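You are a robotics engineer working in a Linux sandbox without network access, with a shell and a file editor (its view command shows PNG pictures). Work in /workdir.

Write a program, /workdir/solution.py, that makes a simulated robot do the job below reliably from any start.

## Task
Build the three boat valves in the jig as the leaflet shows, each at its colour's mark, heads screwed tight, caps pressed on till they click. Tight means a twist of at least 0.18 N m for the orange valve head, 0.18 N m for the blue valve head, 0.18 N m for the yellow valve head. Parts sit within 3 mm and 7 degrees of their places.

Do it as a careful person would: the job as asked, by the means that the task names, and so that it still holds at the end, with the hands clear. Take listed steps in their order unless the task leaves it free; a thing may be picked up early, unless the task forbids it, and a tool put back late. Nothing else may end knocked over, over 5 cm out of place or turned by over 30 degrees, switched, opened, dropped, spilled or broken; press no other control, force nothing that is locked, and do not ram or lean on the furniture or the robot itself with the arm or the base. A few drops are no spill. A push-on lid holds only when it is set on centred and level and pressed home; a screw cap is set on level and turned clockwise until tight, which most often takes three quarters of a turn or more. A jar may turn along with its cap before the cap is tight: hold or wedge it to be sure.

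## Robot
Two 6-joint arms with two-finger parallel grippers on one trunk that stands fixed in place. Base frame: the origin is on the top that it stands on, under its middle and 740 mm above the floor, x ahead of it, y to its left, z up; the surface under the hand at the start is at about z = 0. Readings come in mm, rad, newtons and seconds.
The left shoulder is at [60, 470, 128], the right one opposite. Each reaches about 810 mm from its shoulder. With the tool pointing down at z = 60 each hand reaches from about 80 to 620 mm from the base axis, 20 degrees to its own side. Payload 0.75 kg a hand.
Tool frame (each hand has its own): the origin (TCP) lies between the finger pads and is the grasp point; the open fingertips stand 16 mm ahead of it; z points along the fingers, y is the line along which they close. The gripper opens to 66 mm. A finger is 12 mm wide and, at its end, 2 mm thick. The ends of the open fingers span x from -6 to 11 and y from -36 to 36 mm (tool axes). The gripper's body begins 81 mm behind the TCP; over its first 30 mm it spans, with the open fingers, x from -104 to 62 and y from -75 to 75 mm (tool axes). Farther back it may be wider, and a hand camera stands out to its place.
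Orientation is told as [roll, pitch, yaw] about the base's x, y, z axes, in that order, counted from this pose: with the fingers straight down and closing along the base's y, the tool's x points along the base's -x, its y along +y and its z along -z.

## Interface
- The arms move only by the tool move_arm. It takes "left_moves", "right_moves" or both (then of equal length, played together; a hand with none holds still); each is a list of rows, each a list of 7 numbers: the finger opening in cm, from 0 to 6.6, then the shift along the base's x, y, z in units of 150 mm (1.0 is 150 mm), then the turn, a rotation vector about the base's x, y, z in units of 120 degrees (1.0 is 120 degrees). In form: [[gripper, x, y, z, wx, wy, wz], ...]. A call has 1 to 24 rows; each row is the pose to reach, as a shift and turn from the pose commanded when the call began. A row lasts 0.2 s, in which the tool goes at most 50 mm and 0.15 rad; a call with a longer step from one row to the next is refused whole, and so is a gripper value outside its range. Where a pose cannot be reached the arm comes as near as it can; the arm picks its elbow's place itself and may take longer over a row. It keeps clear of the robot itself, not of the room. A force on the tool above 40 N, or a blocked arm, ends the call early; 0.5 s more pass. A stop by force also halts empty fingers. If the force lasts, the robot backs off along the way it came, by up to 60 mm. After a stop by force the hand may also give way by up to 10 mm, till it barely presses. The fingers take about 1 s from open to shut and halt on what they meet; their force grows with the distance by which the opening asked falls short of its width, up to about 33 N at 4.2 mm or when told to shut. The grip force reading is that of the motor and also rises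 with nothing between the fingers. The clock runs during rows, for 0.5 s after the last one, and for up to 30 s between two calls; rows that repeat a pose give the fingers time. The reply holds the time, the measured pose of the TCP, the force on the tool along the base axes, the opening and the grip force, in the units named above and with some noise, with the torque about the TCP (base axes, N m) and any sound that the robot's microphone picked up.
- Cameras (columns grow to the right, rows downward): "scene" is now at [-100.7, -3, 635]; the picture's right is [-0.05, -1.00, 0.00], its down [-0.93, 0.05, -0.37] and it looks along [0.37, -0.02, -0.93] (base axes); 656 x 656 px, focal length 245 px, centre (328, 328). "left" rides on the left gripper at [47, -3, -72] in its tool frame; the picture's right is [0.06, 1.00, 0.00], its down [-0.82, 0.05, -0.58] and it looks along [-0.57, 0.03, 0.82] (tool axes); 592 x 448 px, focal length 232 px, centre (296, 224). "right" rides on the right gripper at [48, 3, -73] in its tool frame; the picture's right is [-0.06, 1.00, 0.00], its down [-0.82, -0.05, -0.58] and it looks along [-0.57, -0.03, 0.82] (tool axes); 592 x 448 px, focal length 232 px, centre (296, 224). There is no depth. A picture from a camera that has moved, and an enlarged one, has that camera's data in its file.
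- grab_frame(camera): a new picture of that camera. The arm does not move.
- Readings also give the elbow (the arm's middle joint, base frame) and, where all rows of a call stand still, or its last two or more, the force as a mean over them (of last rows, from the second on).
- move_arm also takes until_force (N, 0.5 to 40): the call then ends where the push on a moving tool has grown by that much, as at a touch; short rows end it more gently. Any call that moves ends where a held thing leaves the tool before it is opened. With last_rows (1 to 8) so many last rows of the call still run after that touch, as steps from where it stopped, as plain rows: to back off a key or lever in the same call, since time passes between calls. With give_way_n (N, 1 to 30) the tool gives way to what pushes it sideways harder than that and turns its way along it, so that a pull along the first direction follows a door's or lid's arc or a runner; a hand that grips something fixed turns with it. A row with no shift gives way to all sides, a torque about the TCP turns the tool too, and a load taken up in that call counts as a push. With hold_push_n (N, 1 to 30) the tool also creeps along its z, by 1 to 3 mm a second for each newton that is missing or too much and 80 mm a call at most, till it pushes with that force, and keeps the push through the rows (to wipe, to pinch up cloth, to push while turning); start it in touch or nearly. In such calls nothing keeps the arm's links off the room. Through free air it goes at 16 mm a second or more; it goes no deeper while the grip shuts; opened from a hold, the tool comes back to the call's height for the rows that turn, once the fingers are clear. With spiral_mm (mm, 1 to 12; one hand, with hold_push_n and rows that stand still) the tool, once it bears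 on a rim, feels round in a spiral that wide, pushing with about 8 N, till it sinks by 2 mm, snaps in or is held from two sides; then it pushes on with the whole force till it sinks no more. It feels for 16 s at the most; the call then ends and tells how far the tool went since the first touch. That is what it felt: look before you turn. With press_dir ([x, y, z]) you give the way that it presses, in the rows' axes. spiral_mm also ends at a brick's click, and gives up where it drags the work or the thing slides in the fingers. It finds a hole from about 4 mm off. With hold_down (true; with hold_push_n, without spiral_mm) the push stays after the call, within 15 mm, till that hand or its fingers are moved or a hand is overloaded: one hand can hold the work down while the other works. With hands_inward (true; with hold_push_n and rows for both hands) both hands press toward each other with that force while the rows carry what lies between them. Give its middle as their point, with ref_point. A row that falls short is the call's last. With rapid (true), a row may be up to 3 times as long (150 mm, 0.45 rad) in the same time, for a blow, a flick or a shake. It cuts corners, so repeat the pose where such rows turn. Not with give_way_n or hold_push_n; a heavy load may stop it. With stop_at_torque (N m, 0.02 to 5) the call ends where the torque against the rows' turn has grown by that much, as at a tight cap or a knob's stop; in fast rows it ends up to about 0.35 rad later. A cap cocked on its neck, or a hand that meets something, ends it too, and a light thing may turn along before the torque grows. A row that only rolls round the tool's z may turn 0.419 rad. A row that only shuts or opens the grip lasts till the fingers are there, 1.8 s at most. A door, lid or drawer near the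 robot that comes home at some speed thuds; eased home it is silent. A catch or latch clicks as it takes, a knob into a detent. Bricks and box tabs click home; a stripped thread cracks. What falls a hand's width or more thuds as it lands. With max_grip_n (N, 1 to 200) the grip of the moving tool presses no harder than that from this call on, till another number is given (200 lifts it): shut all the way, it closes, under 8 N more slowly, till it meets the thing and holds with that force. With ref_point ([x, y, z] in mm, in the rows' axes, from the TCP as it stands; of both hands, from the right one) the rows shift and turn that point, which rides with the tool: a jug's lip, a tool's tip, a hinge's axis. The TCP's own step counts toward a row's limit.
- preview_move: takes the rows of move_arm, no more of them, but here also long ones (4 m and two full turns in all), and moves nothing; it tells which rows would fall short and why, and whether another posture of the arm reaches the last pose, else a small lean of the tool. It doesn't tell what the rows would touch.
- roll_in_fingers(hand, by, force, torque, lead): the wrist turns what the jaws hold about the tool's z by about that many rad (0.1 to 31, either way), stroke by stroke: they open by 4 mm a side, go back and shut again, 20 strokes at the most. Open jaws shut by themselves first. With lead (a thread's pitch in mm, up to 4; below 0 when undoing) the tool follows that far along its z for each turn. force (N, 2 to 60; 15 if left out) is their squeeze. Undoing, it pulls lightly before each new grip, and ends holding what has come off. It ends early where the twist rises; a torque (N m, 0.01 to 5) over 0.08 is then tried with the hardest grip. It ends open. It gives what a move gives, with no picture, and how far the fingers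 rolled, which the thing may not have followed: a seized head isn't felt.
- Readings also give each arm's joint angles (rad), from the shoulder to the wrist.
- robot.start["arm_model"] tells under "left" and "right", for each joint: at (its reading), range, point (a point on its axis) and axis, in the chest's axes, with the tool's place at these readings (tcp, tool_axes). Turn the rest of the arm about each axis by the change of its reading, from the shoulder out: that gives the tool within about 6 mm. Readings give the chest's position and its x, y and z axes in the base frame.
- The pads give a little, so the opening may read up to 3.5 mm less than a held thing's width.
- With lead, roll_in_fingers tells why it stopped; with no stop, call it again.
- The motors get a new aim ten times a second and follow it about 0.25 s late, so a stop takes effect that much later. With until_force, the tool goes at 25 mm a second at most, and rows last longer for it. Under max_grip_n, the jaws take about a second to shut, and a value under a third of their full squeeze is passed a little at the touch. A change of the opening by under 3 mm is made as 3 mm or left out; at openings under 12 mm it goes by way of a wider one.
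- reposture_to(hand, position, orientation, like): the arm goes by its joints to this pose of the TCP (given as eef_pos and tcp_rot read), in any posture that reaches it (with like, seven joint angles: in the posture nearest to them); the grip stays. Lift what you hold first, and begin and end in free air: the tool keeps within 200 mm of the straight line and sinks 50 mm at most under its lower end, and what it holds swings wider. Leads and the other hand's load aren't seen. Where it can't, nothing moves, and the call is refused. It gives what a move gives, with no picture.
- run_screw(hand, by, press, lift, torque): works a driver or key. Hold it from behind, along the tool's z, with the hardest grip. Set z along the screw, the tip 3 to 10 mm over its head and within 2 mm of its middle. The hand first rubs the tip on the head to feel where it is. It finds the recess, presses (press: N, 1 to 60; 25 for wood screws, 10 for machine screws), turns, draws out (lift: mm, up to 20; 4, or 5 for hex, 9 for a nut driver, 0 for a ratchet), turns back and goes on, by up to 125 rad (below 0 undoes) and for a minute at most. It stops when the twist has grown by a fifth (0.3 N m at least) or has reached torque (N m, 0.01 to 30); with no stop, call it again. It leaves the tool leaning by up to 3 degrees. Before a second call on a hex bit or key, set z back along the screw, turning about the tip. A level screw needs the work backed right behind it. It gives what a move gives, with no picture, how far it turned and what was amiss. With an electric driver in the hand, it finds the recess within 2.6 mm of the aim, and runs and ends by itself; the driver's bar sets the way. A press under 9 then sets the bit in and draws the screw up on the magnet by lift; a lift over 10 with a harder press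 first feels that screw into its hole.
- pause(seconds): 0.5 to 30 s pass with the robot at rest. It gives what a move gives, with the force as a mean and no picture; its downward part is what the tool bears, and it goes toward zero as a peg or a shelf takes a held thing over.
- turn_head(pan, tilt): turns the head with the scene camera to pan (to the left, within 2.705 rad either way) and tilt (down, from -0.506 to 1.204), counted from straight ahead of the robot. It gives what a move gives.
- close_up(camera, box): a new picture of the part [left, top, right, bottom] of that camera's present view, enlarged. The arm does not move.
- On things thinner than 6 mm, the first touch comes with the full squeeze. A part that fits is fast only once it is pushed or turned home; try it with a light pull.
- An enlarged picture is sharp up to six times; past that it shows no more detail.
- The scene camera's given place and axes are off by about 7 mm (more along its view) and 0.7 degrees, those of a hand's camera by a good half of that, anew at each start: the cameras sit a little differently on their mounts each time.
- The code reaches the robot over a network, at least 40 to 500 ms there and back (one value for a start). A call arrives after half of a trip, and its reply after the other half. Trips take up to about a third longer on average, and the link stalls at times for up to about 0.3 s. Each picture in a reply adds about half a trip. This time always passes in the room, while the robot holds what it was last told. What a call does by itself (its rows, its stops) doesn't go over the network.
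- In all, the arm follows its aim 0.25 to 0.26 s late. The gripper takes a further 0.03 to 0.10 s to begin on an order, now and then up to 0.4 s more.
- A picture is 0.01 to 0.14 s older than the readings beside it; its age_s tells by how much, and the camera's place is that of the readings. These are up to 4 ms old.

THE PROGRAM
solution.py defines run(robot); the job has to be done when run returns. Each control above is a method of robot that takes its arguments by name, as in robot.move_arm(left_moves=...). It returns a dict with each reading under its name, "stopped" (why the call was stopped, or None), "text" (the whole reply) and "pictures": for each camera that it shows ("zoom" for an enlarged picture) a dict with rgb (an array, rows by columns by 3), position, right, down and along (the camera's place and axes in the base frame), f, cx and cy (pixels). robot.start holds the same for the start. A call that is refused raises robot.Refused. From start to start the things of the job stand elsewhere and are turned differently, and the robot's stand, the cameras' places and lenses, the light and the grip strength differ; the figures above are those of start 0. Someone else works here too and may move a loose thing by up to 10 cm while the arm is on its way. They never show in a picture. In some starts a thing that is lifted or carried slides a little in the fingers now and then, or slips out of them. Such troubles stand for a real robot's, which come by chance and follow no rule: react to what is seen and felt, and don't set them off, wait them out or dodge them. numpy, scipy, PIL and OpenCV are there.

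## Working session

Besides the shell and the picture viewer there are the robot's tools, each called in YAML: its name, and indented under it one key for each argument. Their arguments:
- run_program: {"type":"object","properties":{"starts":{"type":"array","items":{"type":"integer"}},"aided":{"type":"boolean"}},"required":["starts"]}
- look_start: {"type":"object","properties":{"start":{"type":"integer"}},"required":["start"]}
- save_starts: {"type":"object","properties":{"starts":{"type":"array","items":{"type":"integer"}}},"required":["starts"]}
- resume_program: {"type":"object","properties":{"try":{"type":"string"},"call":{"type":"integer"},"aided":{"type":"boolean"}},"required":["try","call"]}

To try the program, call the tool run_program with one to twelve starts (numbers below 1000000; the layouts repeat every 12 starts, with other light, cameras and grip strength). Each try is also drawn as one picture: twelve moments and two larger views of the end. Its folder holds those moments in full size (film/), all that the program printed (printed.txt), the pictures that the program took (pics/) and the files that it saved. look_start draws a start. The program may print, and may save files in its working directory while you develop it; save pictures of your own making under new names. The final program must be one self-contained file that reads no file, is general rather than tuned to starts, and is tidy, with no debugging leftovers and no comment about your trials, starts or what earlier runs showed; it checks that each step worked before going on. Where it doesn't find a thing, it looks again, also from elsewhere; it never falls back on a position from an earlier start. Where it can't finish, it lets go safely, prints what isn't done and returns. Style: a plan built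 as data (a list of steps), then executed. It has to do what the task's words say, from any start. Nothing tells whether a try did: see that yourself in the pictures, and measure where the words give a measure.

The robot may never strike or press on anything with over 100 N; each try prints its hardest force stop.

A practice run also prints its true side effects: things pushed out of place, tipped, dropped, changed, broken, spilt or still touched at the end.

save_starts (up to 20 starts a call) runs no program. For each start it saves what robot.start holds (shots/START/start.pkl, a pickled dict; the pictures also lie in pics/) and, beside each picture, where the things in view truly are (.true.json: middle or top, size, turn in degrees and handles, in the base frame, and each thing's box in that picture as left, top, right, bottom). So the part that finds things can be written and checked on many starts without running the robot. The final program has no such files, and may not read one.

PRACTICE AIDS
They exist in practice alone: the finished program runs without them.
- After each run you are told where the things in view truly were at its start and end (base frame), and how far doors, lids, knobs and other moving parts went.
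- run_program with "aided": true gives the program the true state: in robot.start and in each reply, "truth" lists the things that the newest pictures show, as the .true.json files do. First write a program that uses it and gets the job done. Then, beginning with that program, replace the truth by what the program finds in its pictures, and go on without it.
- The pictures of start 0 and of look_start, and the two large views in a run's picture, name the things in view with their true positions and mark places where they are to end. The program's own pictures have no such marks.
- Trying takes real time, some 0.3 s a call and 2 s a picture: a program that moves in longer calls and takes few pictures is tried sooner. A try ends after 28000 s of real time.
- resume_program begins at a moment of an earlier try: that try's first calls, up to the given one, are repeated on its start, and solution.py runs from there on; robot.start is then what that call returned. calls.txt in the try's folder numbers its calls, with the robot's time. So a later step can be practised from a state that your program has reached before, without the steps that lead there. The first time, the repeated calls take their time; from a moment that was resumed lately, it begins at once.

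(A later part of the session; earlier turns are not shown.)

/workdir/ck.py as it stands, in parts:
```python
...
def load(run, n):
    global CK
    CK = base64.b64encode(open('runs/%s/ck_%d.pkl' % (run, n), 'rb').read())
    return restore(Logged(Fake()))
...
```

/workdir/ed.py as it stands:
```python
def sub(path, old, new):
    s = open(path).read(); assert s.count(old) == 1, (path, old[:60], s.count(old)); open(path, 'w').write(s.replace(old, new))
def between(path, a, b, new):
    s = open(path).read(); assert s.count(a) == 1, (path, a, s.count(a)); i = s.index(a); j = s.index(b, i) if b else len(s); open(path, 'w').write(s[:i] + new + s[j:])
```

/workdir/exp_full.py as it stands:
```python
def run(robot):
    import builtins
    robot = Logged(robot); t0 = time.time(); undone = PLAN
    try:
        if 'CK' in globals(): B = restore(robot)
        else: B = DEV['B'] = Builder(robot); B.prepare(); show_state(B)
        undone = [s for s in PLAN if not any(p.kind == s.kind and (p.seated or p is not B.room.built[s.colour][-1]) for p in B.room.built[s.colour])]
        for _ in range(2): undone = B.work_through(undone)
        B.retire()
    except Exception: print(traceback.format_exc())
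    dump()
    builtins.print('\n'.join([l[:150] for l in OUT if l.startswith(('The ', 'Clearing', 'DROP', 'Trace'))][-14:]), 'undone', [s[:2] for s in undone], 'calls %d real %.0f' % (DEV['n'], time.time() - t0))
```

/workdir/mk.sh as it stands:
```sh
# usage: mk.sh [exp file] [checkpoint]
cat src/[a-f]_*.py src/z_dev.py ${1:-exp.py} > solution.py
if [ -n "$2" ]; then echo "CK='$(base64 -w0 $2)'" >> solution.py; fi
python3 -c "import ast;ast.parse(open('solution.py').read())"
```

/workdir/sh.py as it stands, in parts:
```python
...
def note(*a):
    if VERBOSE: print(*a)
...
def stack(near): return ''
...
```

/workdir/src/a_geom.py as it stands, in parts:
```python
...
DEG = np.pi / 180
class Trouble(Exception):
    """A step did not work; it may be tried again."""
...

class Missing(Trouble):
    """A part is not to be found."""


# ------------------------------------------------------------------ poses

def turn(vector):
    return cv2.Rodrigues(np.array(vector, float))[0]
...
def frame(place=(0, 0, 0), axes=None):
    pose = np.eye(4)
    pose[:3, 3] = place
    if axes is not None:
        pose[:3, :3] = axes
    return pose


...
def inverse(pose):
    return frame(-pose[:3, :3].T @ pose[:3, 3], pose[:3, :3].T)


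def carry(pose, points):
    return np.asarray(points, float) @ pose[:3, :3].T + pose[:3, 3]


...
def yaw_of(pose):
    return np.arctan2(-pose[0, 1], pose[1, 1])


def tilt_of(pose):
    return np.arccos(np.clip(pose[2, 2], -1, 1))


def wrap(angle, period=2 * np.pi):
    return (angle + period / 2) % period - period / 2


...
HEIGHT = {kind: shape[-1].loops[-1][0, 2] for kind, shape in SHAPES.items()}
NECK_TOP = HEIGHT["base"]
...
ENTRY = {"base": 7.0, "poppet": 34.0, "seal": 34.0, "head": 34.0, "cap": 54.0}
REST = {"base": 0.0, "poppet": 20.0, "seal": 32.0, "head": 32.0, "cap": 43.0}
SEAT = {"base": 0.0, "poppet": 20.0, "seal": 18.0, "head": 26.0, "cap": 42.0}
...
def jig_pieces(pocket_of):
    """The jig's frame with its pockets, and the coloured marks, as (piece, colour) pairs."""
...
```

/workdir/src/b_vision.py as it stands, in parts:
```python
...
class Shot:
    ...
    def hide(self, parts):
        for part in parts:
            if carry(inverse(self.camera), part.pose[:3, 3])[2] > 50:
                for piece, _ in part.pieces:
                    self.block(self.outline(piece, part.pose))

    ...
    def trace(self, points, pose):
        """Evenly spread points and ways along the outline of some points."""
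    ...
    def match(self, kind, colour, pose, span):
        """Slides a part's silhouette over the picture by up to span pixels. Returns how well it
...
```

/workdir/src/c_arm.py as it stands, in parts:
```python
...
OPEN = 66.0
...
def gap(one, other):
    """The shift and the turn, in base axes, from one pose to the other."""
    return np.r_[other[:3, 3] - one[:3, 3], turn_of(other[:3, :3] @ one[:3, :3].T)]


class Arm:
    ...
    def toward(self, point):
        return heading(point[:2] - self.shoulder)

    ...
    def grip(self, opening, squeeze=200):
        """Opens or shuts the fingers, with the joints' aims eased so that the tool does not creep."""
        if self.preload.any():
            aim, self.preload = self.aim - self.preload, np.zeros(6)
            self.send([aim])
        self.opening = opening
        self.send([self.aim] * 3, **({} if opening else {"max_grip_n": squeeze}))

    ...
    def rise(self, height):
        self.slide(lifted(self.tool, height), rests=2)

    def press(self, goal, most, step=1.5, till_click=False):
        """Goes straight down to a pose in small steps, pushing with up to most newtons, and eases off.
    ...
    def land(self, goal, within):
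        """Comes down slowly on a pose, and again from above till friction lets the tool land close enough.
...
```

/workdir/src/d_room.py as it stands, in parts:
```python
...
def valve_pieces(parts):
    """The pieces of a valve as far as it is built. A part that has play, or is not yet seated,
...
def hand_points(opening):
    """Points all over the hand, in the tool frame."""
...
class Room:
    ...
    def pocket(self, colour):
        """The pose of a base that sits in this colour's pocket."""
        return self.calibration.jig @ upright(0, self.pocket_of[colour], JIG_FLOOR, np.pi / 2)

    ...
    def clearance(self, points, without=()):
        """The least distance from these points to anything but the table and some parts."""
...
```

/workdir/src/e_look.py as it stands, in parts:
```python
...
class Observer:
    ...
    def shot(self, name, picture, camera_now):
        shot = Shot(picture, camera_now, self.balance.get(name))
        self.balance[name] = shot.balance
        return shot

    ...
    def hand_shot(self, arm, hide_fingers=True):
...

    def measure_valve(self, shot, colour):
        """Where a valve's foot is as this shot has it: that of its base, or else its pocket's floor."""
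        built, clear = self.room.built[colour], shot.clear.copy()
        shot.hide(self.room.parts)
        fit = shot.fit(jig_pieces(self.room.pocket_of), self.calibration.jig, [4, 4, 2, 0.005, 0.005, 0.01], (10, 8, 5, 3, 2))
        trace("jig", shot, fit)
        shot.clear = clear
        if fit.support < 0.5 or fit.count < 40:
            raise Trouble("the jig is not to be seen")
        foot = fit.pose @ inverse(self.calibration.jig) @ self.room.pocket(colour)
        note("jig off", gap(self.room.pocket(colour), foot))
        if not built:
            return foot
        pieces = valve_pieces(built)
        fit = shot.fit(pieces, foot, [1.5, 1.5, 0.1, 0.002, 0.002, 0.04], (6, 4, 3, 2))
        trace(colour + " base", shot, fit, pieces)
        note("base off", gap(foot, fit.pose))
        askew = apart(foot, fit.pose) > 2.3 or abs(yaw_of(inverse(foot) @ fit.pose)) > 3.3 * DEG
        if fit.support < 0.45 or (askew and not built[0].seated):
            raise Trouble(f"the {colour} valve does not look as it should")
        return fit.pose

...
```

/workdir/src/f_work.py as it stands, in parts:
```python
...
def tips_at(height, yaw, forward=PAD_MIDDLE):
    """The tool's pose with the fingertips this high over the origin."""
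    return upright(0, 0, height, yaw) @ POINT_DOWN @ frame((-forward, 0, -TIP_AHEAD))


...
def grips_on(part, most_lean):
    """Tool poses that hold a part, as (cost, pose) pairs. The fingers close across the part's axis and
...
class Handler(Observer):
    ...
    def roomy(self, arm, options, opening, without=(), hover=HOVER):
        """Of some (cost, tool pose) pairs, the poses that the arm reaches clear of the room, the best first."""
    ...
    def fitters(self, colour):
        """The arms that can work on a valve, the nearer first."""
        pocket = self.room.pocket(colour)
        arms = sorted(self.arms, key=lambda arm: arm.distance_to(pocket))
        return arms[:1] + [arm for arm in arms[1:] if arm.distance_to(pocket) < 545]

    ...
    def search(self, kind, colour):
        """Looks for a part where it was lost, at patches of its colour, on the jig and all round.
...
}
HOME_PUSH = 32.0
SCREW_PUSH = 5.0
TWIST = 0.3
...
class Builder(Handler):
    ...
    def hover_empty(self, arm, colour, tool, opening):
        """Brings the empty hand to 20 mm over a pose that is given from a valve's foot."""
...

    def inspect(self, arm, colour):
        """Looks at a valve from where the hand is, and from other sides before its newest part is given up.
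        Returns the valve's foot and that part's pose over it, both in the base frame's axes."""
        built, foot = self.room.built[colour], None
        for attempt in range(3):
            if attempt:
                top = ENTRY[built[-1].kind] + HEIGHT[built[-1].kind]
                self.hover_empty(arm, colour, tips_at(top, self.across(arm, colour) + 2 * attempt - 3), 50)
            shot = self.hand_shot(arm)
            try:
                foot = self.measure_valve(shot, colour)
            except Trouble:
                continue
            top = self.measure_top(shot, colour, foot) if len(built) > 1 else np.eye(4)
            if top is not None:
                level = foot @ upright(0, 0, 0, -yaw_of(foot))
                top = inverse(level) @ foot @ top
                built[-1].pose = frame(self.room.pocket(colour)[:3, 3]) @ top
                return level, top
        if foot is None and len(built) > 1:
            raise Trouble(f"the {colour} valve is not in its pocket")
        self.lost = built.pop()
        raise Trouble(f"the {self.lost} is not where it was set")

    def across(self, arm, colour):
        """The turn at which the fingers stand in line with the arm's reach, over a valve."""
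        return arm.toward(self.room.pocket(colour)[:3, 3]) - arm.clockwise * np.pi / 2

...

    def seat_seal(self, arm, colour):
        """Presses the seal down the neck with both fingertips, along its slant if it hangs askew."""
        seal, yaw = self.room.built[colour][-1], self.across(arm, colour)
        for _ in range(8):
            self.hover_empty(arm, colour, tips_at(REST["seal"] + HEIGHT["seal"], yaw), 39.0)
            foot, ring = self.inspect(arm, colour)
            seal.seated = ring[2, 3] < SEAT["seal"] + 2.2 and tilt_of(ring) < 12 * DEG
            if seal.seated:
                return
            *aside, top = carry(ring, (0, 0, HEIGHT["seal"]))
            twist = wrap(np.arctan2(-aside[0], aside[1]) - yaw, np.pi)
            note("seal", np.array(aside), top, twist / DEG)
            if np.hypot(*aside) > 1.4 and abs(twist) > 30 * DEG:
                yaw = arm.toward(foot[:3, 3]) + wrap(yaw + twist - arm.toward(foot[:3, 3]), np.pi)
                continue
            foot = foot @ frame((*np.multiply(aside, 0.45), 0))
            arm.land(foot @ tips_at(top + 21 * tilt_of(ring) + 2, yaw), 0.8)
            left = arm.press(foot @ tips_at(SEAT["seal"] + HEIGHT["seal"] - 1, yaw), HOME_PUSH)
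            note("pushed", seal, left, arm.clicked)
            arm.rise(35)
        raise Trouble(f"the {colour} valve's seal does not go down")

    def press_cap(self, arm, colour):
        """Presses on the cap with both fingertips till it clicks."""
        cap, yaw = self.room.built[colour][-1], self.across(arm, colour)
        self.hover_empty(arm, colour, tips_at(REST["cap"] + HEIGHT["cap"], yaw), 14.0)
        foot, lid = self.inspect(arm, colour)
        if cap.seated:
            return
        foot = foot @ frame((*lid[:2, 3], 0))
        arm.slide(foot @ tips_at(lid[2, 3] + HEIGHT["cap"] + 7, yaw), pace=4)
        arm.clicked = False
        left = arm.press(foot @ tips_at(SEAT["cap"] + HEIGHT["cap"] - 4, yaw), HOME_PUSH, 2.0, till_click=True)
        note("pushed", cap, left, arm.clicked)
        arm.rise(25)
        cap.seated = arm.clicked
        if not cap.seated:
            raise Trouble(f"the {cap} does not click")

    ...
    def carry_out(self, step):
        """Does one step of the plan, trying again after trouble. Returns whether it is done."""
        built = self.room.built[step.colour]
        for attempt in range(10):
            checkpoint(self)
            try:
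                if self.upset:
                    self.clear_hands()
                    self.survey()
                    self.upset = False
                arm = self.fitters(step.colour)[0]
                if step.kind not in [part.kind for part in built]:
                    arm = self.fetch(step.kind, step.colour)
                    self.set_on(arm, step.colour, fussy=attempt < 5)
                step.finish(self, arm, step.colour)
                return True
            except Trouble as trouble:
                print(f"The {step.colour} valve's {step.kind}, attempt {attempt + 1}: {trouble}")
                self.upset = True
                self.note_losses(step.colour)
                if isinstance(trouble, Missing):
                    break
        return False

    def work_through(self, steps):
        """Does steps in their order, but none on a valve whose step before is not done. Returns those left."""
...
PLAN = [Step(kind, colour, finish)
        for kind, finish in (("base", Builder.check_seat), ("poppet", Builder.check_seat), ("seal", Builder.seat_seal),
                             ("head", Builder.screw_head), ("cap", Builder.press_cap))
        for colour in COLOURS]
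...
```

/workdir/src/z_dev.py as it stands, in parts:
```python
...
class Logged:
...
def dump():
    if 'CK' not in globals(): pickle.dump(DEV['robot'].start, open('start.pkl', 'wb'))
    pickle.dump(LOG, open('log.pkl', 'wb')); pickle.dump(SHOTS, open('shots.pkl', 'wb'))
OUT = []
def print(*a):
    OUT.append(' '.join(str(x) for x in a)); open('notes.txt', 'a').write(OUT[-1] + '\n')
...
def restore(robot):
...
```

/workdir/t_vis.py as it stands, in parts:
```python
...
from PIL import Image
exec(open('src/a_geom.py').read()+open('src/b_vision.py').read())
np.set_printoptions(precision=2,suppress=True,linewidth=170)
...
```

```bash
cd /workdir && python3 - <<'EOF'
from PIL import Image
ims=[Image.open(f'runs/034_start8/t{k:03d}.jpg') for k in (141,144,149)]+[Image.open('runs/034_start2/t110.jpg')]
W=Image.new('RGB',(592*2,448*2))
for i,im in enumerate(ims): W.paste(im,((i%2)*592,(i//2)*448))
W.save('pics/m.png')
EOF
```

```text
(no output)
```

View /workdir/pics/m.png

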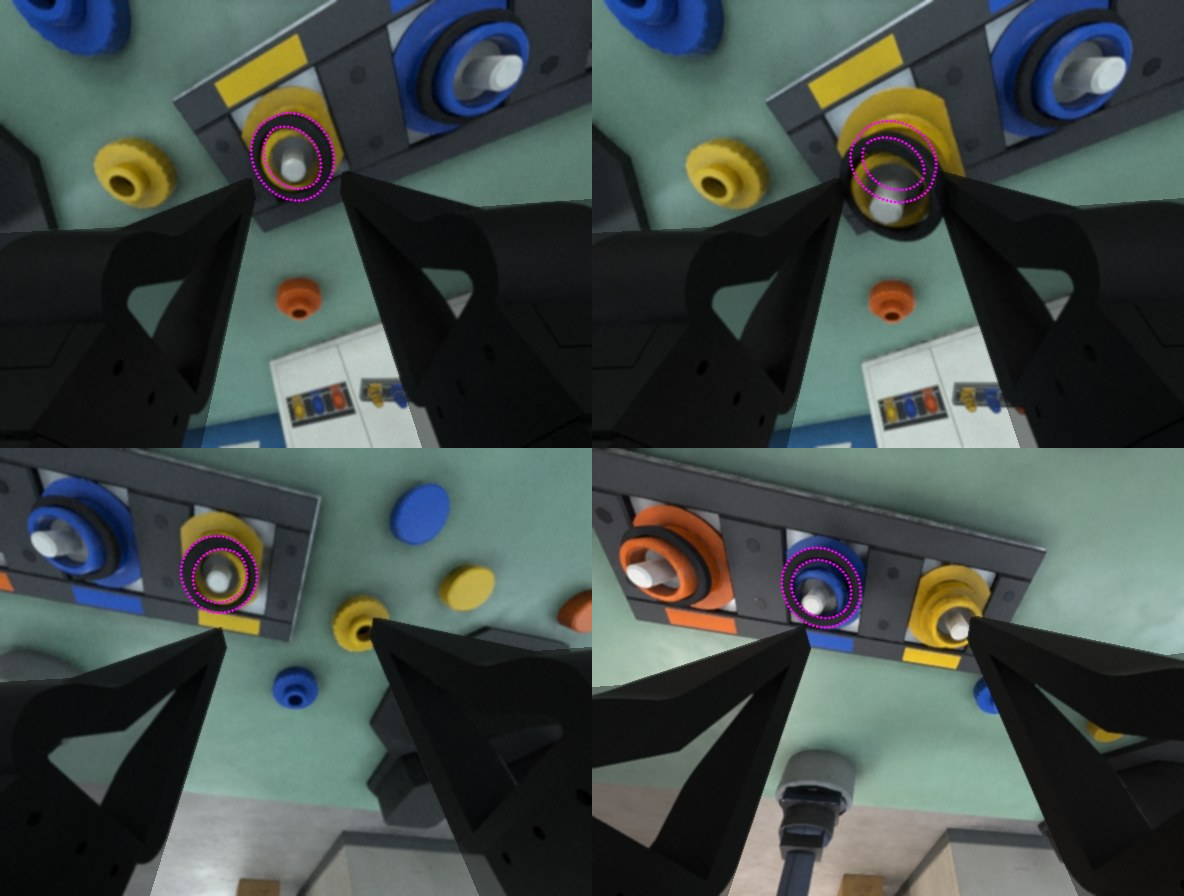

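```bash
cd /workdir && cat > t_press.py <<'EOF'
import glob,re,pickle,numpy as np,sys
rows=[]
for d in sorted(glob.glob('runs/0[2-9]*')):
    if d[5:8] < sys.argv[1]: continue
    try: N=open(d+'/notes.txt').read().split('\n'); L=pickle.load(open(d+'/log.pkl','rb'))
    except Exception: continue
    by={e['n']:e for e in L}
    tops=[(i,l) for i,l in enumerate(N) if 'top black seal' in l]
    for i,l in enumerate(N):
        if 'pushed black seal' in l:
            n=int(l[1:l.index(']')]); before=[t for j,t in tops if j<i][-1]; after=[t for j,t in tops if j>i][:1]
            r=by[n]['reply']; side='left' if 'left_moves' in by[n]['args'] else 'right'
            f=lambda t:(re.search(r'sup (\S+)',t)[1],re.search(r' tilt (\S+)',t)[1],(re.search(r'TRUE \[.*?, .*?, (\S+?)\].*?tilt (\S+)',t) or [0,'',''])[1],(re.search(r'TRUE \[.*?, .*?, (\S+?)\].*?tilt (\S+)',t) or [0,'',''])[2])
            w=[by[k]['reply'].get(side+'_grip_width',0) for k in range(n-25,n+1) if k in by and by[k]['call']=='move_arm' and side+'_moves' in by[k]['args']]
            a=[x for x in N[:i] if re.match(r'\[\d+\] seal ',x)][-1]
            print(d[5:],n,'before',*f(before),'| aside',re.search(r'seal (\[.*?\])',a)[1],'| left %.1f'%float(l.split()[4]),'w',r[side+'_grip_width'],'| after',*(f(after[0]) if after else ()))
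EOF
python3 t_press.py 024 > /tmp/p.txt; wc -l /tmp/p.txt; awk '$5>10' /tmp/p.txt | cut -c1-130; echo; awk '$5<=10' /tmp/p.txt | cut -c1-130 | head -30
```

```text
92 /tmp/p.txt
026_start10 410 before 0.78 15.5 35.0 0 | aside [-0.5  -0.28] | left 0.4 w 39.5 | after 0.90 2.3 35.0 0
026_start5 437 before 0.71 13.7 35.0 0 | aside [-1.3   1.56] | left 0.4 w 39.2 | after 0.71 8.1 35.0 0
026_start8 531 before 0.60 19.9 35.0 0 | aside [-1.24  0.49] | left 1.7 w 39.6 | after 0.81 6.0 35.0 0
026_start8 645 before 0.84 26.6 44.0 25 | aside [ 2.47 -3.04] | left 4.9 w 41.6 | after 0.83 10.8 39.0 6
026_start8 668 before 0.83 10.8 39.0 6 | aside [-0.19 -0.76] | left 1.1 w 39.2 | after 0.68 6.6 35.0 0
030_start31 705 before 0.73 21.9 35.0 0 | aside [-0.9   1.02] | left 0.8 w 39.1 | after 0.75 20.5 35.0 0
030_start31 734 before 0.75 20.5 35.0 0 | aside [-0.8   0.93] | left 0.9 w 39.1 | after 0.76 19.2 35.0 0
030_start31 760 before 0.76 19.2 35.0 0 | aside [-0.72  0.77] | left 1.0 w 39.7 | after 0.70 21.3 35.0 0
030_start31 781 before 0.70 21.3 35.0 0 | aside [-1.04  0.82] | left 0.3 w 39.4 | after 0.67 22.8 35.0 0
033_start0 639 before 0.74 17.6 35.0 0 | aside [-1.23  0.18] | left 0.6 w 39.2 | after 0.73 19.2 35.0 0
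033_start10 587 before 0.64 14.9 35.0 0 | aside [-0.42  0.93] | left 0.7 w 40.2 | after 0.56 24.1 35.0 0
033_start5 509 before 0.70 18.7 35.0 0 | aside [-1.24 -0.55] | left 0.9 w 39.4 | after 0.66 20.2 35.0 0
034_start8 653 before 0.70 18.7 46.0 14 | aside [-0.57  2.96] | left 0.4 w 41.2 | after 0.69 16.0 35.0 0
034_start8 824 before 0.61 15.6 35.0 0 | aside [-0.58  1.07] | left 1.2 w 39.4 | after 0.60 22.3 35.0 0
034_start8 947 before 0.74 23.9 44.0 22 | aside [-1.42 -3.72] | left -2.1 w 41.8 | after 0.20 22.2 81.0 28

024_start3 472 before 0.94 1.6 49.0 0 | aside [-0.57  0.21] | left 0.9 w 39.6 | after 0.78 5.2 35.0 0
024_start3 577 before 0.84 2.6 49.0 1 | aside [ 0.36 -1.34] | left 0.8 w 39.2 | after 0.75 6.6 35.0 0
024_start3 678 before 0.93 3.4 49.0 1 | aside [ 0.92 -1.56] | left 0.6 w 40.0 | after 0.82 7.3 35.0 0
026_start10 386 before 0.93 3.4 48.0 2 | aside [ 0.09 -0.01] | left 0.3 w 39.5 | after 0.78 15.5 35.0 0
026_start10 506 before 0.91 5.2 49.0 2 | aside [ 1.05 -0.92] | left 1.0 w 39.5 | after 0.64 20.1 35.0 0
026_start11 473 before 0.89 2.7 49.0 3 | aside [0.17 0.5 ] | left 0.5 w 39.3 | after 0.75 4.0 35.0 0
026_start11 593 before 0.89 4.0 48.0 5 | aside [-0.37  0.31] | left 1.1 w 39.6 | after 0.80 3.6 35.0 0
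026_start11 710 before 0.88 1.6 49.0 1 | aside [-0.71 -0.68] | left 0.7 w 39.3 | after 0.73 4.3 35.0 0
026_start4 325 before 0.97 1.9 49.0 1 | aside [ 0.17 -0.68] | left 0.2 w 39.2 | after 0.86 5.3 35.0 0
026_start5 381 before 0.83 2.5 49.0 0 | aside [0.09 1.36] | left 0.6 w 39.4 | after 0.64 8.8 35.0 0
026_start5 416 before 0.64 8.8 35.0 0 | aside [-0.63  0.7 ] | left 0.7 w 38.9 | after 0.71 13.7 35.0 0
026_start5 579 before 0.82 2.2 49.0 1 | aside [-0.06  1.38] | left 0.8 w 39.6 | after 0.71 4.1 35.0 0
026_start5 684 before 0.92 1.5 49.0 1 | aside [-0.83 -0.31] | left 0.5 w 39.6 | after 0.82 4.7 35.0 0
026_start6 376 before 0.96 2.9 49.0 1 | aside [-0.73 -0.03] | left 0.2 w 39.1 | after 0.82 5.0 35.0 0
026_start6 463 before 0.94 2.6 48.0 3 | aside [-1.06 -0.85] | left 0.4 w 39.4 | after 0.85 4.1 35.0 0
026_start6 608 before 0.86 1.7 49.0 0 | aside [ 0.71 -0.75] | left 0.4 w 39.4 | after 0.60 19.0 35.0 0
026_start7 610 before 0.85 3.1 49.0 1 | aside [ 0.29 -0.16] | left 0.4 w 39.9 | after 0.70 20.3 35.0 0
026_start7 881 before 0.83 2.7 49.0 1 | aside [-0.09 -1.17] | left 0.2 w 39.3 | after 0.68 6.9 35.0 0
026_start8 407 before 0.93 3.3 49.0 1 | aside [-0.9   0.07] | left 0.3 w 39.4 | after 0.77 4.8 35.0 0
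026_start8 511 before 0.78 3.3 49.0 1 | aside [ 0.28 -1.16] | left 1.3 w 39.2 | after 0.60 19.9 35.0 0
026_start9 415 before 0.87 2.9 49.0 0 | aside [-0.66  1.16] | left 0.0 w 39.8 | after 0.76 4.5 35.0 0
026_start9 562 before 0.90 3.8 49.0 2 | aside [ 0.87 -1.16] | left 0.7 w 39.2 | after 0.86 5.8 35.0 0
026_start9 674 before 0.90 3.0 49.0 1 | aside [ 0.3  -1.33] | left 1.3 w 39.2 | after 0.80 7.9 35.0 0
028_start12 1009 before 0.90 0.6 49.0 1 | aside [-0.93 -0.19] | left 1.1 w 39.2 | after 0.64 6.9 35.0 0
028_start12 1155 before 0.87 2.4 49.0 2 | aside [-1.61 -1.  ] | left 1.3 w 39.7 | after 0.76 3.3 35.0 0
028_start13 559 before 0.79 1.5 49.0 1 | aside [0.56 0.96] | left 0.7 w 39.0 | after 0.72 11.5 35.0 0
028_start13 674 before 0.82 2.4 49.0 1 | aside [0.59 0.49] | left 1.4 w 39.5 | after 0.81 5.5 35.0 0
028_start14 620 before 0.81 1.4 49.0 1 | aside [0.07 1.17] | left 0.3 w 39.1 | after 0.83 3.7 35.0 0
028_start14 728 before 0.93 1.4 49.0 1 | aside [0.29 0.58] | left 0.7 w 39.3 | after 0.86 3.8 35.0 0
028_start14 813 before 0.89 3.2 49.0 2 | aside [ 0.21 -0.01] | left 0.3 w 39.3 | after 0.76 6.8 35.0 0
```

```bash
cd /workdir && cat ck.py; ls runs/034_start2/ck_* runs/034_start8/ck_* | sed 's/.*start//' | sort -t_ -k1,1 -k2n | tr '\n' ' ' | cut -c1-1500; grep -h "jig off" runs/033_*/notes.txt | sed 's/.*off \[//; s/\]//' | awk '{d=sqrt($1*$1+$2*$2); print d}' | sort -n | awk '{a[NR]=$1} END{print "\njig off", NR, a[int(NR/2)], a[int(NR*0.9)], a[NR]}'
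```

```text
import glob, base64, builtins, os
exec(''.join(open(f).read() for f in sorted(glob.glob('src/[a-f]_*.py')) + ['src/z_dev.py']))
print = builtins.print
def note(*a): pass
class Fake:
    start = {}; Refused = KeyError
def load(run, n):
    global CK
    CK = base64.b64encode(open('runs/%s/ck_%d.pkl' % (run, n), 'rb').read())
    return restore(Logged(Fake()))
def cks(run): return sorted(int(f.split('_')[-1][:-4]) for f in glob.glob('runs/%s/ck_*.pkl' % run))
2/ck_43.pkl 2/ck_60.pkl 2/ck_103.pkl 2/ck_145.pkl 2/ck_214.pkl 2/ck_250.pkl 2/ck_255.pkl 2/ck_288.pkl 2/ck_373.pkl 2/ck_448.pkl 2/ck_470.pkl 2/ck_549.pkl 2/ck_570.pkl 2/ck_586.pkl 2/ck_600.pkl 2/ck_614.pkl 2/ck_628.pkl 2/ck_642.pkl 2/ck_655.pkl 2/ck_669.pkl 2/ck_683.pkl 2/ck_697.pkl 2/ck_711.pkl 2/ck_724.pkl 2/ck_738.pkl 2/ck_752.pkl 2/ck_765.pkl 2/ck_779.pkl 2/ck_793.pkl 2/ck_807.pkl 2/ck_821.pkl 2/ck_834.pkl 2/ck_860.pkl 2/ck_1018.pkl 2/ck_1039.pkl 2/ck_1154.pkl 2/ck_1220.pkl 2/ck_1308.pkl 2/ck_1500.pkl 2/ck_1514.pkl 2/ck_1528.pkl 2/ck_1541.pkl 2/ck_1555.pkl 2/ck_1569.pkl 2/ck_1583.pkl 2/ck_1597.pkl 2/ck_1610.pkl 2/ck_1624.pkl 2/ck_1638.pkl 2/ck_1652.pkl 2/ck_1666.pkl 2/ck_1679.pkl 2/ck_1693.pkl 2/ck_1707.pkl 2/ck_1720.pkl 8/ck_42.pkl 8/ck_60.pkl 8/ck_105.pkl 8/ck_171.pkl 8/ck_199.pkl 8/ck_251.pkl 8/ck_275.pkl 8/ck_334.pkl 8/ck_375.pkl 8/ck_421.pkl 8/ck_474.pkl 8/ck_494.pkl 8/ck_586.pkl 8/ck_618.pkl 8/ck_660.pkl 8/ck_681.pkl 8/ck_831.pkl 8/ck_853.pkl 8/ck_958.pkl 8/ck_972.pkl 8/ck_986.pkl 8/ck_999.pkl 8/ck_1012.pkl 8/ck_1025.pkl 8/ck_1039.pkl 8/ck_1053.pkl 8/ck_1066.pkl 8/ck_1179.pkl 8/ck_1296.pkl 8/ck_1389.pkl 8/ck_1437.pkl 8/ck_1443.pkl 8/ck_1456.pkl 8/ck_1470.pkl 8/ck_1484.pkl 8/ck_1497.pkl 8/ck_1511.pkl 8/ck_1525.pkl 8/ck_1538.pkl 8/ck_1551.pkl 

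jig off 281 0.756042 2.16335 4.11096
```

```bash
cd /workdir && cat > t_hang.py <<'EOF'
from ck import *
for run,ns in (('034_start2',(600,614,628,642)),('034_start8',(972,986,999))):
  for n in ns:
    B=load(run,n)
    for p in B.room.loose:
        if p.kind=='seal' and not p.standing:
            out=[]
            for op in (23,16,13):
                pts=hand_points(op)
                r=sorted(((round(B.room.clearance(carry(t,pts),[p]),1),round(180-tilt_of(t)/DEG)) for c,t in grips_on(p,np.pi)),reverse=True)
                out.append((op,r[:3],[len(B.roomy(a,grips_on(p,np.pi),op,[p])) for a in B.arms]))
            print(run,n,np.round(carry(p.pose,(0,0,4))),round(tilt_of(p.pose)/DEG),out)
EOF
python3 t_hang.py
```

```text
034_start2 600 [277.  -4.  45.] 36 [(23, [(-2.8, 19), (-2.9, 36), (-3.0, 38)], [0, 0]), (16, [(-0.1, 37), (-0.1, 36), (-0.2, 38)], [0, 0]), (13, [(1.1, 38), (1.1, 37), (1.1, 36)], [0, 0])]
034_start2 614 [276.  -4.  45.] 36 [(23, [(-2.8, 34), (-3.1, 29), (-3.2, 39)], [0, 0]), (16, [(-0.8, 36), (-0.9, 37), (-0.9, 36)], [0, 0]), (13, [(0.4, 36), (0.4, 35), (0.3, 37)], [0, 0])]
034_start2 628 [277.  -5.  45.] 36 [(23, [(-2.7, 19), (-2.9, 25), (-3.0, 36)], [0, 0]), (16, [(-0.2, 36), (-0.3, 38), (-0.3, 37)], [0, 0]), (13, [(1.0, 38), (1.0, 36), (1.0, 36)], [0, 0])]
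034_start2 642 [277.  -4.  45.] 35 [(23, [(-2.8, 34), (-2.8, 29), (-3.1, 23)], [0, 0]), (16, [(-0.5, 35), (-0.6, 36), (-0.6, 35)], [0, 0]), (13, [(0.7, 35), (0.7, 35), (0.6, 37)], [0, 0])]
034_start8 972 [ 166. -195.   46.] 33 [(23, [(-1.4, 45), (-1.6, 39), (-1.9, 33)], [0, 0]), (16, [(0.6, 45), (-0.1, 39), (-0.2, 45)], [0, 0]), (13, [(1.7, 45), (0.8, 45), (0.5, 39)], [0, 1])]
034_start8 986 [ 165. -195.   47.] 34 [(23, [(-0.4, 45), (-1.2, 39), (-1.3, 29)], [0, 0]), (16, [(1.3, 45), (0.8, 39), (0.4, 42)], [0, 0]), (13, [(2.5, 45), (1.4, 39), (1.4, 33)], [0, 1])]
034_start8 999 [ 165. -195.   47.] 35 [(23, [(-0.9, 46), (-1.4, 33), (-1.6, 29)], [0, 0]), (16, [(1.3, 46), (0.7, 39), (-0.0, 43)], [0, 0]), (13, [(2.0, 46), (1.4, 39), (1.0, 33)], [0, 0])]
```

```bash
cd /workdir && cp -r src old/src_034 && cat > e1_.py <<'EOF'
from ed import *
sub('src/a_geom.py', '''class Missing(Trouble):
    """A part is not to be found."""
''', '''class Missing(Trouble):
    """A part is not to be found."""


class Askew(Trouble):
    """A valve does not sit right in its pocket."""
''')
between('src/e_look.py', '    def measure_valve(self, shot, colour):', '        pieces = valve_pieces(built)', '''    def measure_pocket(self, shot, colour):
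        """Where a pocket's floor is as this shot has it."""
        clear = shot.clear.copy()
        shot.hide(self.room.parts)
        fit = shot.fit(jig_pieces(self.room.pocket_of), self.calibration.jig, [4, 4, 2, 0.005, 0.005, 0.01], (10, 8, 5, 3, 2))
        trace("jig", shot, fit)
        shot.clear = clear
        if fit.support < 0.5 or fit.count < 40:
            raise Trouble("the jig is not to be seen")
        return fit.pose @ inverse(self.calibration.jig) @ self.room.pocket(colour)

    def measure_valve(self, shot, colour):
        """Where a valve's foot is as this shot has it: that of its base, or else its pocket's floor."""
        built, foot = self.room.built[colour], self.measure_pocket(shot, colour)
        note("jig off", gap(self.room.pocket(colour), foot))
        if not built:
            return foot
''')
sub('src/e_look.py', 'raise Trouble(f"the {colour} valve does not look as it should")', 'raise Askew(f"the {colour} valve does not look as it should")')
sub('src/f_work.py', '''    def inspect(self, arm, colour):
        """Looks at a valve from where the hand is, and from other sides before its newest part is given up.
        Returns the valve's foot and that part's pose over it, both in the base frame's axes."""
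        built, foot = self.room.built[colour], None
        for attempt in range(3):
            if attempt:
                top = ENTRY[built[-1].kind] + HEIGHT[built[-1].kind]
                self.hover_empty(arm, colour, tips_at(top, self.across(arm, colour) + 2 * attempt - 3), 50)
''', '''    def centre(self, arm, colour):
        """Grips a valve round its foot from two sides, which straightens a base or a seal that hangs askew."""
        square = yaw_of(self.calibration.jig)
        for offset in (-45 * DEG, 45 * DEG):
            yaw = self.across(arm, colour) + offset
            yaw -= wrap(yaw - square, np.pi / 2)
            self.hover_empty(arm, colour, tips_at(NECK_TOP + 6, yaw), OPEN)
            foot = self.measure_pocket(self.hand_shot(arm), colour)
            arm.land(frame(foot[:3, 3]) @ tips_at(14, yaw), 1.2)
            arm.grip(0.0, 10)
            note("centre", arm.width, stack(foot[:3, 3]))
            arm.grip(OPEN)
            note("centred", arm.width, stack(foot[:3, 3]))
            arm.rise(55)

    def inspect(self, arm, colour):
        """Looks at a valve from where the hand is, and from other sides before its newest part is given up.
        Returns the valve's foot and that part's pose over it, both in the base frame's axes."""
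        built, foot = self.room.built[colour], None
        for attempt in range(5):
            if attempt == 3:
                self.centre(arm, colour)
            if attempt:
                top = ENTRY[built[-1].kind] + HEIGHT[built[-1].kind]
                self.hover_empty(arm, colour, tips_at(top, self.across(arm, colour) + (-1) ** attempt), 50)
''')
sub('src/f_work.py', 'raise Trouble(f"the {colour} valve is not in its pocket")', 'raise Askew(f"the {colour} valve is not in its pocket")')
between('src/f_work.py', '    def seat_seal(self, arm, colour):', '    def press_cap', '''    def seat_seal(self, arm, colour):
        """Presses the seal down the neck with both fingertips. One that hangs askew is first pressed level,
        with the fingertips along its slant."""
        seal, yaw, home, levelled = self.room.built[colour][-1], self.across(arm, colour), False, False
        for _ in range(8):
            self.hover_empty(arm, colour, tips_at(REST["seal"] + HEIGHT["seal"], yaw), SEAL_SPAN)
            foot, ring = self.inspect(arm, colour)
            askew = tilt_of(ring) > 12 * DEG
            seal.seated = ring[2, 3] < SEAT["seal"] + 2.2 and not askew or ring[2, 3] < REST["seal"] - 2 and home
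            if seal.seated:
                return
            *aside, top = carry(ring, (0, 0, HEIGHT["seal"]))
            twist = wrap(np.arctan2(-aside[0], aside[1]) - yaw, np.pi)
            note("seal", np.array(aside), top, twist / DEG)
            if np.hypot(*aside) > 1.4 and abs(twist) > 30 * DEG:
                yaw = arm.toward(foot[:3, 3]) + wrap(yaw + twist - arm.toward(foot[:3, 3]), np.pi)
                continue
            foot, levelled = foot @ frame((*np.multiply(aside, 0.45), 0)), askew and not levelled
            arm.land(foot @ tips_at(top + 21 * tilt_of(ring) + 2, yaw), 0.8)
            goal, push = (REST["seal"] - 2, 12) if levelled else (SEAT["seal"] - 1, HOME_PUSH)
            left = arm.press(foot @ tips_at(goal + HEIGHT["seal"], yaw), push)
            home = not levelled and abs(left) < 1.8 and arm.width < SEAL_SPAN + 1.6
            note("pushed", seal, left, arm.clicked)
            arm.grip(SEAL_SPAN + 12)
            arm.rise(35)
        raise Trouble(f"the {colour} valve's seal does not go down")

''')
sub('src/f_work.py', 'HOME_PUSH = 32.0\n', 'SEAL_SPAN = 39.0        # the opening at which both fingertips stand on a seal\nHOME_PUSH = 32.0\n')
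sub('src/f_work.py', '''        built = self.room.built[step.colour]
        for attempt in range(10):
''', '''        built, askew = self.room.built[step.colour], False
        for attempt in range(10):
''')
sub('src/f_work.py', '''                arm = self.fitters(step.colour)[0]
                if step.kind not in''', '''                arm = self.fitters(step.colour)[0]
                if askew:
                    self.centre(arm, step.colour)
                if step.kind not in''')
sub('src/f_work.py', '''                self.upset = True
                self.note_losses''', '''                self.upset, askew = True, isinstance(trouble, Askew)
                self.note_losses''')
EOF
python3 e1_.py && rm e1_.py && sh mk.sh exp_full.py runs/034_start2/ck_570.pkl && cat > exp_step.py <<'EOF'
def run(robot):
    import builtins
    robot = Logged(robot); t0 = time.time()
    try:
        B = restore(robot)
        undone = [s for s in PLAN if not any(p.kind == s.kind and (p.seated or p is not B.room.built[s.colour][-1]) for p in B.room.built[s.colour])]
        print(B.work_through(undone[:1]))
    except Exception: print(traceback.format_exc())
    dump()
    builtins.print('\n'.join([l[:210] for l in OUT if not any(w in l for w in ('preview', 'travel', 'survey', 'patches', ' jig ', 'press ', 'base off'))][-40:]))
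EOF
sh mk.sh exp_step.py runs/034_start2/ck_570.pkl; sed -n '568,573p' runs/034_start2/calls.txt | cut -c1-120
```

```text
568 714.6 s move_arm
569 715.8 s move_arm
570 715.9 s grab_frame
571 717.3 s move_arm
572 718.7 s move_arm
573 722.7 s move_arm
```

resume_program:
  try: "034_start2"
  call: 570
  aided: true

```text
start 2: the program ran to its end; ended at 867 s after 105 calls; force stops 0; side effects: none; picture: runs/035_start2/film.png
truly, at the start (base frame, mm): orange valve base middle [382.0, 276.0, 17.0], turned -100.0 degrees; white poppet middle [399.0, 415.0, 13.0], turned 161.0 degrees; black seal middle [91.0, -32.0, 4.0], turned 149.0 degrees; blue valve base middle [383.0, -41.0, 17.0], turned -83.0 degrees; white poppet middle [234.0, 326.0, 13.0], turned -1.0 degrees; black seal middle [204.0, 264.0, 4.0], turned -75.0 degrees; yellow valve base middle [358.0, 77.0, 17.0], turned 100.0 degrees; white poppet middle [141.0, 133.0, 13.0], turned -99.0 degrees; black seal middle [203.0, 485.0, 4.0], turned 132.0 degrees; orange valve head middle [412.0, -151.0, 14.0], turned -31.0 degrees; orange dust cap middle [360.0, -398.0, 8.0], turned 108.0 degrees; blue valve head middle [191.0, -181.0, 14.0], turned 107.0 degrees; blue dust cap middle [587.0, -304.0, 8.0], turned 35.0 degrees; yellow valve head middle [420.0, -252.0, 14.0], turned -90.0 degrees; yellow dust cap middle [164.0, -334.0, 8.0], turned -152.0 degrees; leaflet middle [602.0, -10.0, 133.0], turned -84.0 degrees
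truly, at the end (base frame, mm): orange valve base middle [270.0, 95.0, 30.0], turned 90.0 degrees; white poppet middle [271.0, -95.0, 46.0], turned 85.0 degrees; black seal middle [271.0, 1.0, 35.0], turned 118.0 degrees; blue valve base middle [271.0, 0.0, 30.0], turned -90.0 degrees; white poppet middle [270.0, 94.0, 46.0], turned -15.0 degrees; black seal middle [270.0, 95.0, 35.0], turned -77.0 degrees; yellow valve base middle [270.0, -95.0, 30.0], turned 90.0 degrees; white poppet middle [270.0, -1.0, 46.0], turned -110.0 degrees; black seal middle [326.0, 218.0, 4.0], turned 42.0 degrees; orange valve head middle [412.0, -151.0, 14.0], turned -31.0 degrees; orange dust cap middle [360.0, -398.0, 8.0], turned 108.0 degrees; blue valve head middle [191.0, -181.0, 14.0], turned 107.0 degrees; blue dust cap middle [587.0, -304.0, 8.0], turned 35.0 degrees; yellow valve head middle [420.0, -252.0, 14.0], turned -90.0 degrees; yellow dust cap middle [164.0, -334.0, 8.0], turned -152.0 degrees; leaflet middle [602.0, -10.0, 133.0], turned -84.0 degrees

[596] centred 65.9 [('seal', [272.0, -1.0, 45.0], 116.0, 27), ('base', [269.0, 0.0, 30.0], -91.0, 0), ('poppet', [269.0, -1.0, 46.0], -110.0, 0)]
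[607] centre 43.9 [('seal', [272.0, -1.0, 46.0], 115.0, 29), ('base', [269.0, 0.0, 31.0], -91.0, 1), ('poppet', [269.0, -1.0, 47.0], -109.0, 1)]
[608] centred 66.0 [('seal', [272.0, -1.0, 44.0], 115.0, 26), ('base', [269.0, 0.0, 30.0], -91.0, 0), ('poppet', [269.0, -1.0, 46.0], -111.0, 0)]
[612] #113 blue base sup 0.91 n 46 [268.16  -0.55  13.71] yaw 89.4 tilt 0.3 TRUE [269.0, 0.0, 30.0] yaw -91.0 tilt 0 err [-0.87 -0.48  0.71]
[612] #114 top black seal sup 0.90 n 94 [269.01  -0.62  41.27] yaw 91.3 tilt 26.0 TRUE [272.0, -1.0, 44.0] yaw 115.0 tilt 26 err [-1.33 -0.19  0.87]
[612] top [-0.18 -0.9  27.56] [('seal', [272.0, -1.0, 44.0], 115.0, 26), ('base', [269.0, 0.0, 30.0], -91.0, 0), ('poppet', [269.0, -1.0, 46.0], -111.0, 0)]
[612] seal [ 4.23 -1.37] 34.737895580845034 -83.94516681245773
[616] #116 blue base sup 0.96 n 46 [267.94  -0.5   13.41] yaw 89.9 tilt 0.1 TRUE [269.0, 0.0, 30.0] yaw -91.0 tilt 0 err [-1.03 -0.52  0.41]
[616] #117 top black seal sup 0.91 n 93 [268.95  -0.94  41.2 ] yaw 91.5 tilt 27.2 TRUE [272.0, -1.0, 44.0] yaw 115.0 tilt 26 err [-1.27 -0.38  0.75]
[616] top [-0.4  -0.96 27.79] [('seal', [272.0, -1.0, 44.0], 115.0, 26), ('base', [269.0, 0.0, 30.0], -91.0, 0), ('poppet', [269.0, -1.0, 46.0], -111.0, 0)]
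[616] seal [ 4.49 -1.29] 34.914044757734914 1.8975681339379775
[633] pushed black seal 1.765962144064531 False
[639] #119 blue base sup 0.91 n 47 [268.76   0.18  13.43] yaw 89.3 tilt 0.1 TRUE [270.0, 0.0, 30.0] yaw -91.0 tilt 0 err [-1.21  0.16  0.43]
[639] #120 top black seal sup 0.89 n 101 [269.64  -0.09  44.15] yaw 89.3 tilt 5.0 TRUE [272.0, 0.0, 47.0] yaw 117.0 tilt 5 err [-2.04  0.06  1.13]
[639] top [-0.22 -0.82 30.72] [('seal', [272.0, 0.0, 47.0], 117.0, 5), ('base', [270.0, 0.0, 30.0], -91.0, 0), ('poppet', [270.0, 0.0, 46.0], -111.0, 0)]
[639] seal [1.44 0.07] 38.69446959976767 20.64568964859038
[669] pushed black seal 0.873093067569279 False
[675] #122 blue base sup 0.96 n 47 [269.09  -0.35  13.34] yaw 90.2 tilt 0.1 TRUE [271.0, 0.0, 30.0] yaw -90.0 tilt 0 err [-1.88 -0.36  0.34]
[675] #123 top black seal sup 1.00 n 69 [269.28   0.17  30.85] yaw 90.2 tilt 0.7 TRUE [271.0, 1.0, 35.0] yaw 118.0 tilt 0 err [-1.76 -0.81 -0.15]
[675] top [ 0.54 -0.17 17.51] [('seal', [271.0, 1.0, 35.0], 118.0, 0), ('base', [271.0, 0.0, 30.0], -90.0, 0), ('poppet', [270.0, -1.0, 46.0], -110.0, 0)]
[]
```

```bash
cd /workdir && sed "s/        B = restore(robot)/        B = restore(robot); B.room.built['yellow'].append(B.lost); B.lost = None/" exp_step.py > exp.py && sh mk.sh exp.py runs/034_start8/ck_958.pkl
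```

```text
(no output)
```

resume_program:
  try: "034_start8"
  call: 958
  aided: true

```text
start 8: the program ran to its end; ended at 1659 s after 132 calls; force stops 0; side effects: none; picture: runs/036_start8/film.png
truly, at the start (base frame, mm): orange valve base middle [381.0, 403.0, 17.0], turned 173.0 degrees; white poppet middle [296.0, 124.0, 13.0], turned -118.0 degrees; black seal middle [-43.0, 215.0, 4.0], turned -61.0 degrees; blue valve base middle [146.0, 114.0, 17.0], turned 141.0 degrees; white poppet middle [140.0, 243.0, 13.0], turned 97.0 degrees; black seal middle [225.0, 415.0, 4.0], turned 92.0 degrees; yellow valve base middle [307.0, -88.0, 17.0], turned 176.0 degrees; white poppet middle [201.0, 343.0, 13.0], turned -19.0 degrees; black seal middle [413.0, 213.0, 4.0], turned 21.0 degrees; orange valve head middle [323.0, -263.0, 14.0], turned -159.0 degrees; orange dust cap middle [193.0, -502.0, 8.0], turned -56.0 degrees; blue valve head middle [58.0, -265.0, 14.0], turned -152.0 degrees; blue dust cap middle [228.0, -321.0, 8.0], turned -101.0 degrees; yellow valve head middle [142.0, -308.0, 14.0], turned -103.0 degrees; yellow dust cap middle [190.0, -384.0, 8.0], turned -4.0 degrees; leaflet middle [508.0, -144.0, 133.0], turned -82.0 degrees
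truly, at the end (base frame, mm): orange valve base middle [170.0, -4.0, 30.0], turned 90.0 degrees; white poppet middle [170.0, -5.0, 46.0], turned 149.0 degrees; black seal middle [170.0, -4.0, 35.0], turned -153.0 degrees; blue valve base middle [170.0, -101.0, 30.0], turned 90.0 degrees; white poppet middle [170.0, -100.0, 46.0], turned 130.0 degrees; black seal middle [169.0, -196.0, 35.0], turned 49.0 degrees; yellow valve base middle [169.0, -196.0, 30.0], turned 90.0 degrees; white poppet middle [169.0, -196.0, 46.0], turned -136.0 degrees; black seal middle [170.0, -101.0, 35.0], turned 7.0 degrees; orange valve head middle [323.0, -263.0, 14.0], turned -159.0 degrees; orange dust cap middle [193.0, -502.0, 8.0], turned -56.0 degrees; blue valve head middle [58.0, -265.0, 14.0], turned -152.0 degrees; blue dust cap middle [228.0, -321.0, 8.0], turned -101.0 degrees; yellow valve head middle [142.0, -308.0, 14.0], turned -103.0 degrees; yellow dust cap middle [190.0, -384.0, 8.0], turned -4.0 degrees; leaflet middle [508.0, -144.0, 133.0], turned -82.0 degrees
] centre 45.6 [('seal', [170.0, -197.0, 44.0], 49.0, 23), ('base', [170.0, -195.0, 30.0], 91.0, 0), ('poppet', [169.0, -196.0, 46.0], -133.0, 0)]
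[1001] centred 66.0 [('seal', [170.0, -197.0, 44.0], 49.0, 23), ('base', [170.0, -195.0, 30.0], 91.0, 0), ('poppet', [169.0, -196.0, 46.0], -133.0, 0)]
[1005] #158 yellow base sup 0.98 n 45 [ 166.43 -194.69   13.71] yaw 91.0 tilt 0.3 TRUE [170.0, -195.0, 30.0] yaw 91.0 tilt 0 err [-3.55  0.4   0.71]
[1005] #159 top black seal sup 0.91 n 85 [ 166.38 -195.25   40.18] yaw 90.3 tilt 24.4 TRUE [170.0, -197.0, 44.0] yaw 49.0 tilt 23 err [-3.79  0.11 -0.17]
[1005] top [-0.69  0.1  26.47] [('seal', [170.0, -197.0, 44.0], 49.0, 23), ('base', [170.0, -195.0, 30.0], 91.0, 0), ('poppet', [169.0, -196.0, 46.0], -133.0, 0)]
[1005] seal [-0.45 -4.02] 33.733748732260004 14.742811852491698
[1016] pushed black seal 0.3975844366165546 False
[1022] #161 yellow base sup 0.95 n 37 [ 166.2  -194.21   13.79] yaw 90.2 tilt 0.2 TRUE [170.0, -195.0, 30.0] yaw 91.0 tilt 0 err [-3.77  0.85  0.79]
[1022] #162 top black seal sup 0.74 n 90 [ 166.26 -195.05   40.71] yaw 89.6 tilt 23.5 TRUE [170.0, -197.0, 44.0] yaw 49.0 tilt 23 err [-3.91  0.36  0.38]
[1022] top [-0.93 -0.01 26.92] [('seal', [170.0, -197.0, 44.0], 49.0, 23), ('base', [170.0, -195.0, 30.0], 91.0, 0), ('poppet', [169.0, -196.0, 46.0], -133.0, 0)]
[1022] seal [-0.35 -4.13] 34.24512502139453 16.25373800936679
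[1048] pushed black seal 10.389335655694097 False
[1054] #164 yellow base sup 0.95 n 37 [ 165.95 -194.53   13.66] yaw 89.9 tilt 0.2 TRUE [170.0, -196.0, 30.0] yaw 90.0 tilt 0 err [-4.03  1.51  0.66]
[1054] #165 top black seal sup 0.85 n 100 [ 165.78 -196.15   43.42] yaw 89.9 tilt 11.0 TRUE [169.0, -198.0, 47.0] yaw 51.0 tilt 9 err [-3.17  1.09  0.34]
[1054] top [-1.7   0.2  29.76] [('seal', [169.0, -198.0, 47.0], 51.0, 9), ('base', [170.0, -196.0, 30.0], 90.0, 0), ('poppet', [170.0, -196.0, 46.0], -135.0, 0)]
[1054] seal [-0.12 -3.24] 37.60644420873364 19.062899677089835
[1084] pushed black seal 1.3037388165863533 False
[1090] #167 yellow base sup 0.86 n 37 [ 165.6  -194.41   14.03] yaw 89.1 tilt 0.2 TRUE [169.0, -196.0, 30.0] yaw 90.0 tilt 0 err [-3.37  1.66  1.03]
[1090] #168 top black seal sup 0.59 n 86 [ 165.48 -194.36   36.18] yaw 88.8 tilt 8.5 TRUE [169.0, -196.0, 35.0] yaw 49.0 tilt 0 err [-3.9   1.19  5.14]
[1090] top [-0.04  0.16 22.15] [('seal', [169.0, -196.0, 35.0], 49.0, 0), ('base', [169.0, -196.0, 30.0], 90.0, 0), ('poppet', [169.0, -196.0, 46.0], -136.0, 0)]
[]
```

```bash
cd /workdir && sh mk.sh exp_full.py && cat > verdict.py <<'EOF'
"""Checks the last true places of a dev run from its log."""
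import pickle, sys, glob, re, numpy as np
Z={'base':30,'poppet':46,'seal':35,'head':53,'cap':63}
for d in sorted(glob.glob('runs/%s_*'%sys.argv[1]), key=lambda d:int(d.split('start')[1])):
    N=open(d+'/notes.txt').read()
    L=pickle.load(open(d+'/log.pkl','rb'))
    last={}
    tr=[l[:130] for l in N.split('\n') if l.startswith(('The ','Clear','Trace'))]
    print(d, 'calls',len(L),'centre',N.count('] centre ')//2,'strokes',N.count('] stroke'),'seal presses',N.count('pushed black'),'examines',N.count('] lying '),'troubles',len(tr))
EOF
```

```text
(no output)
```

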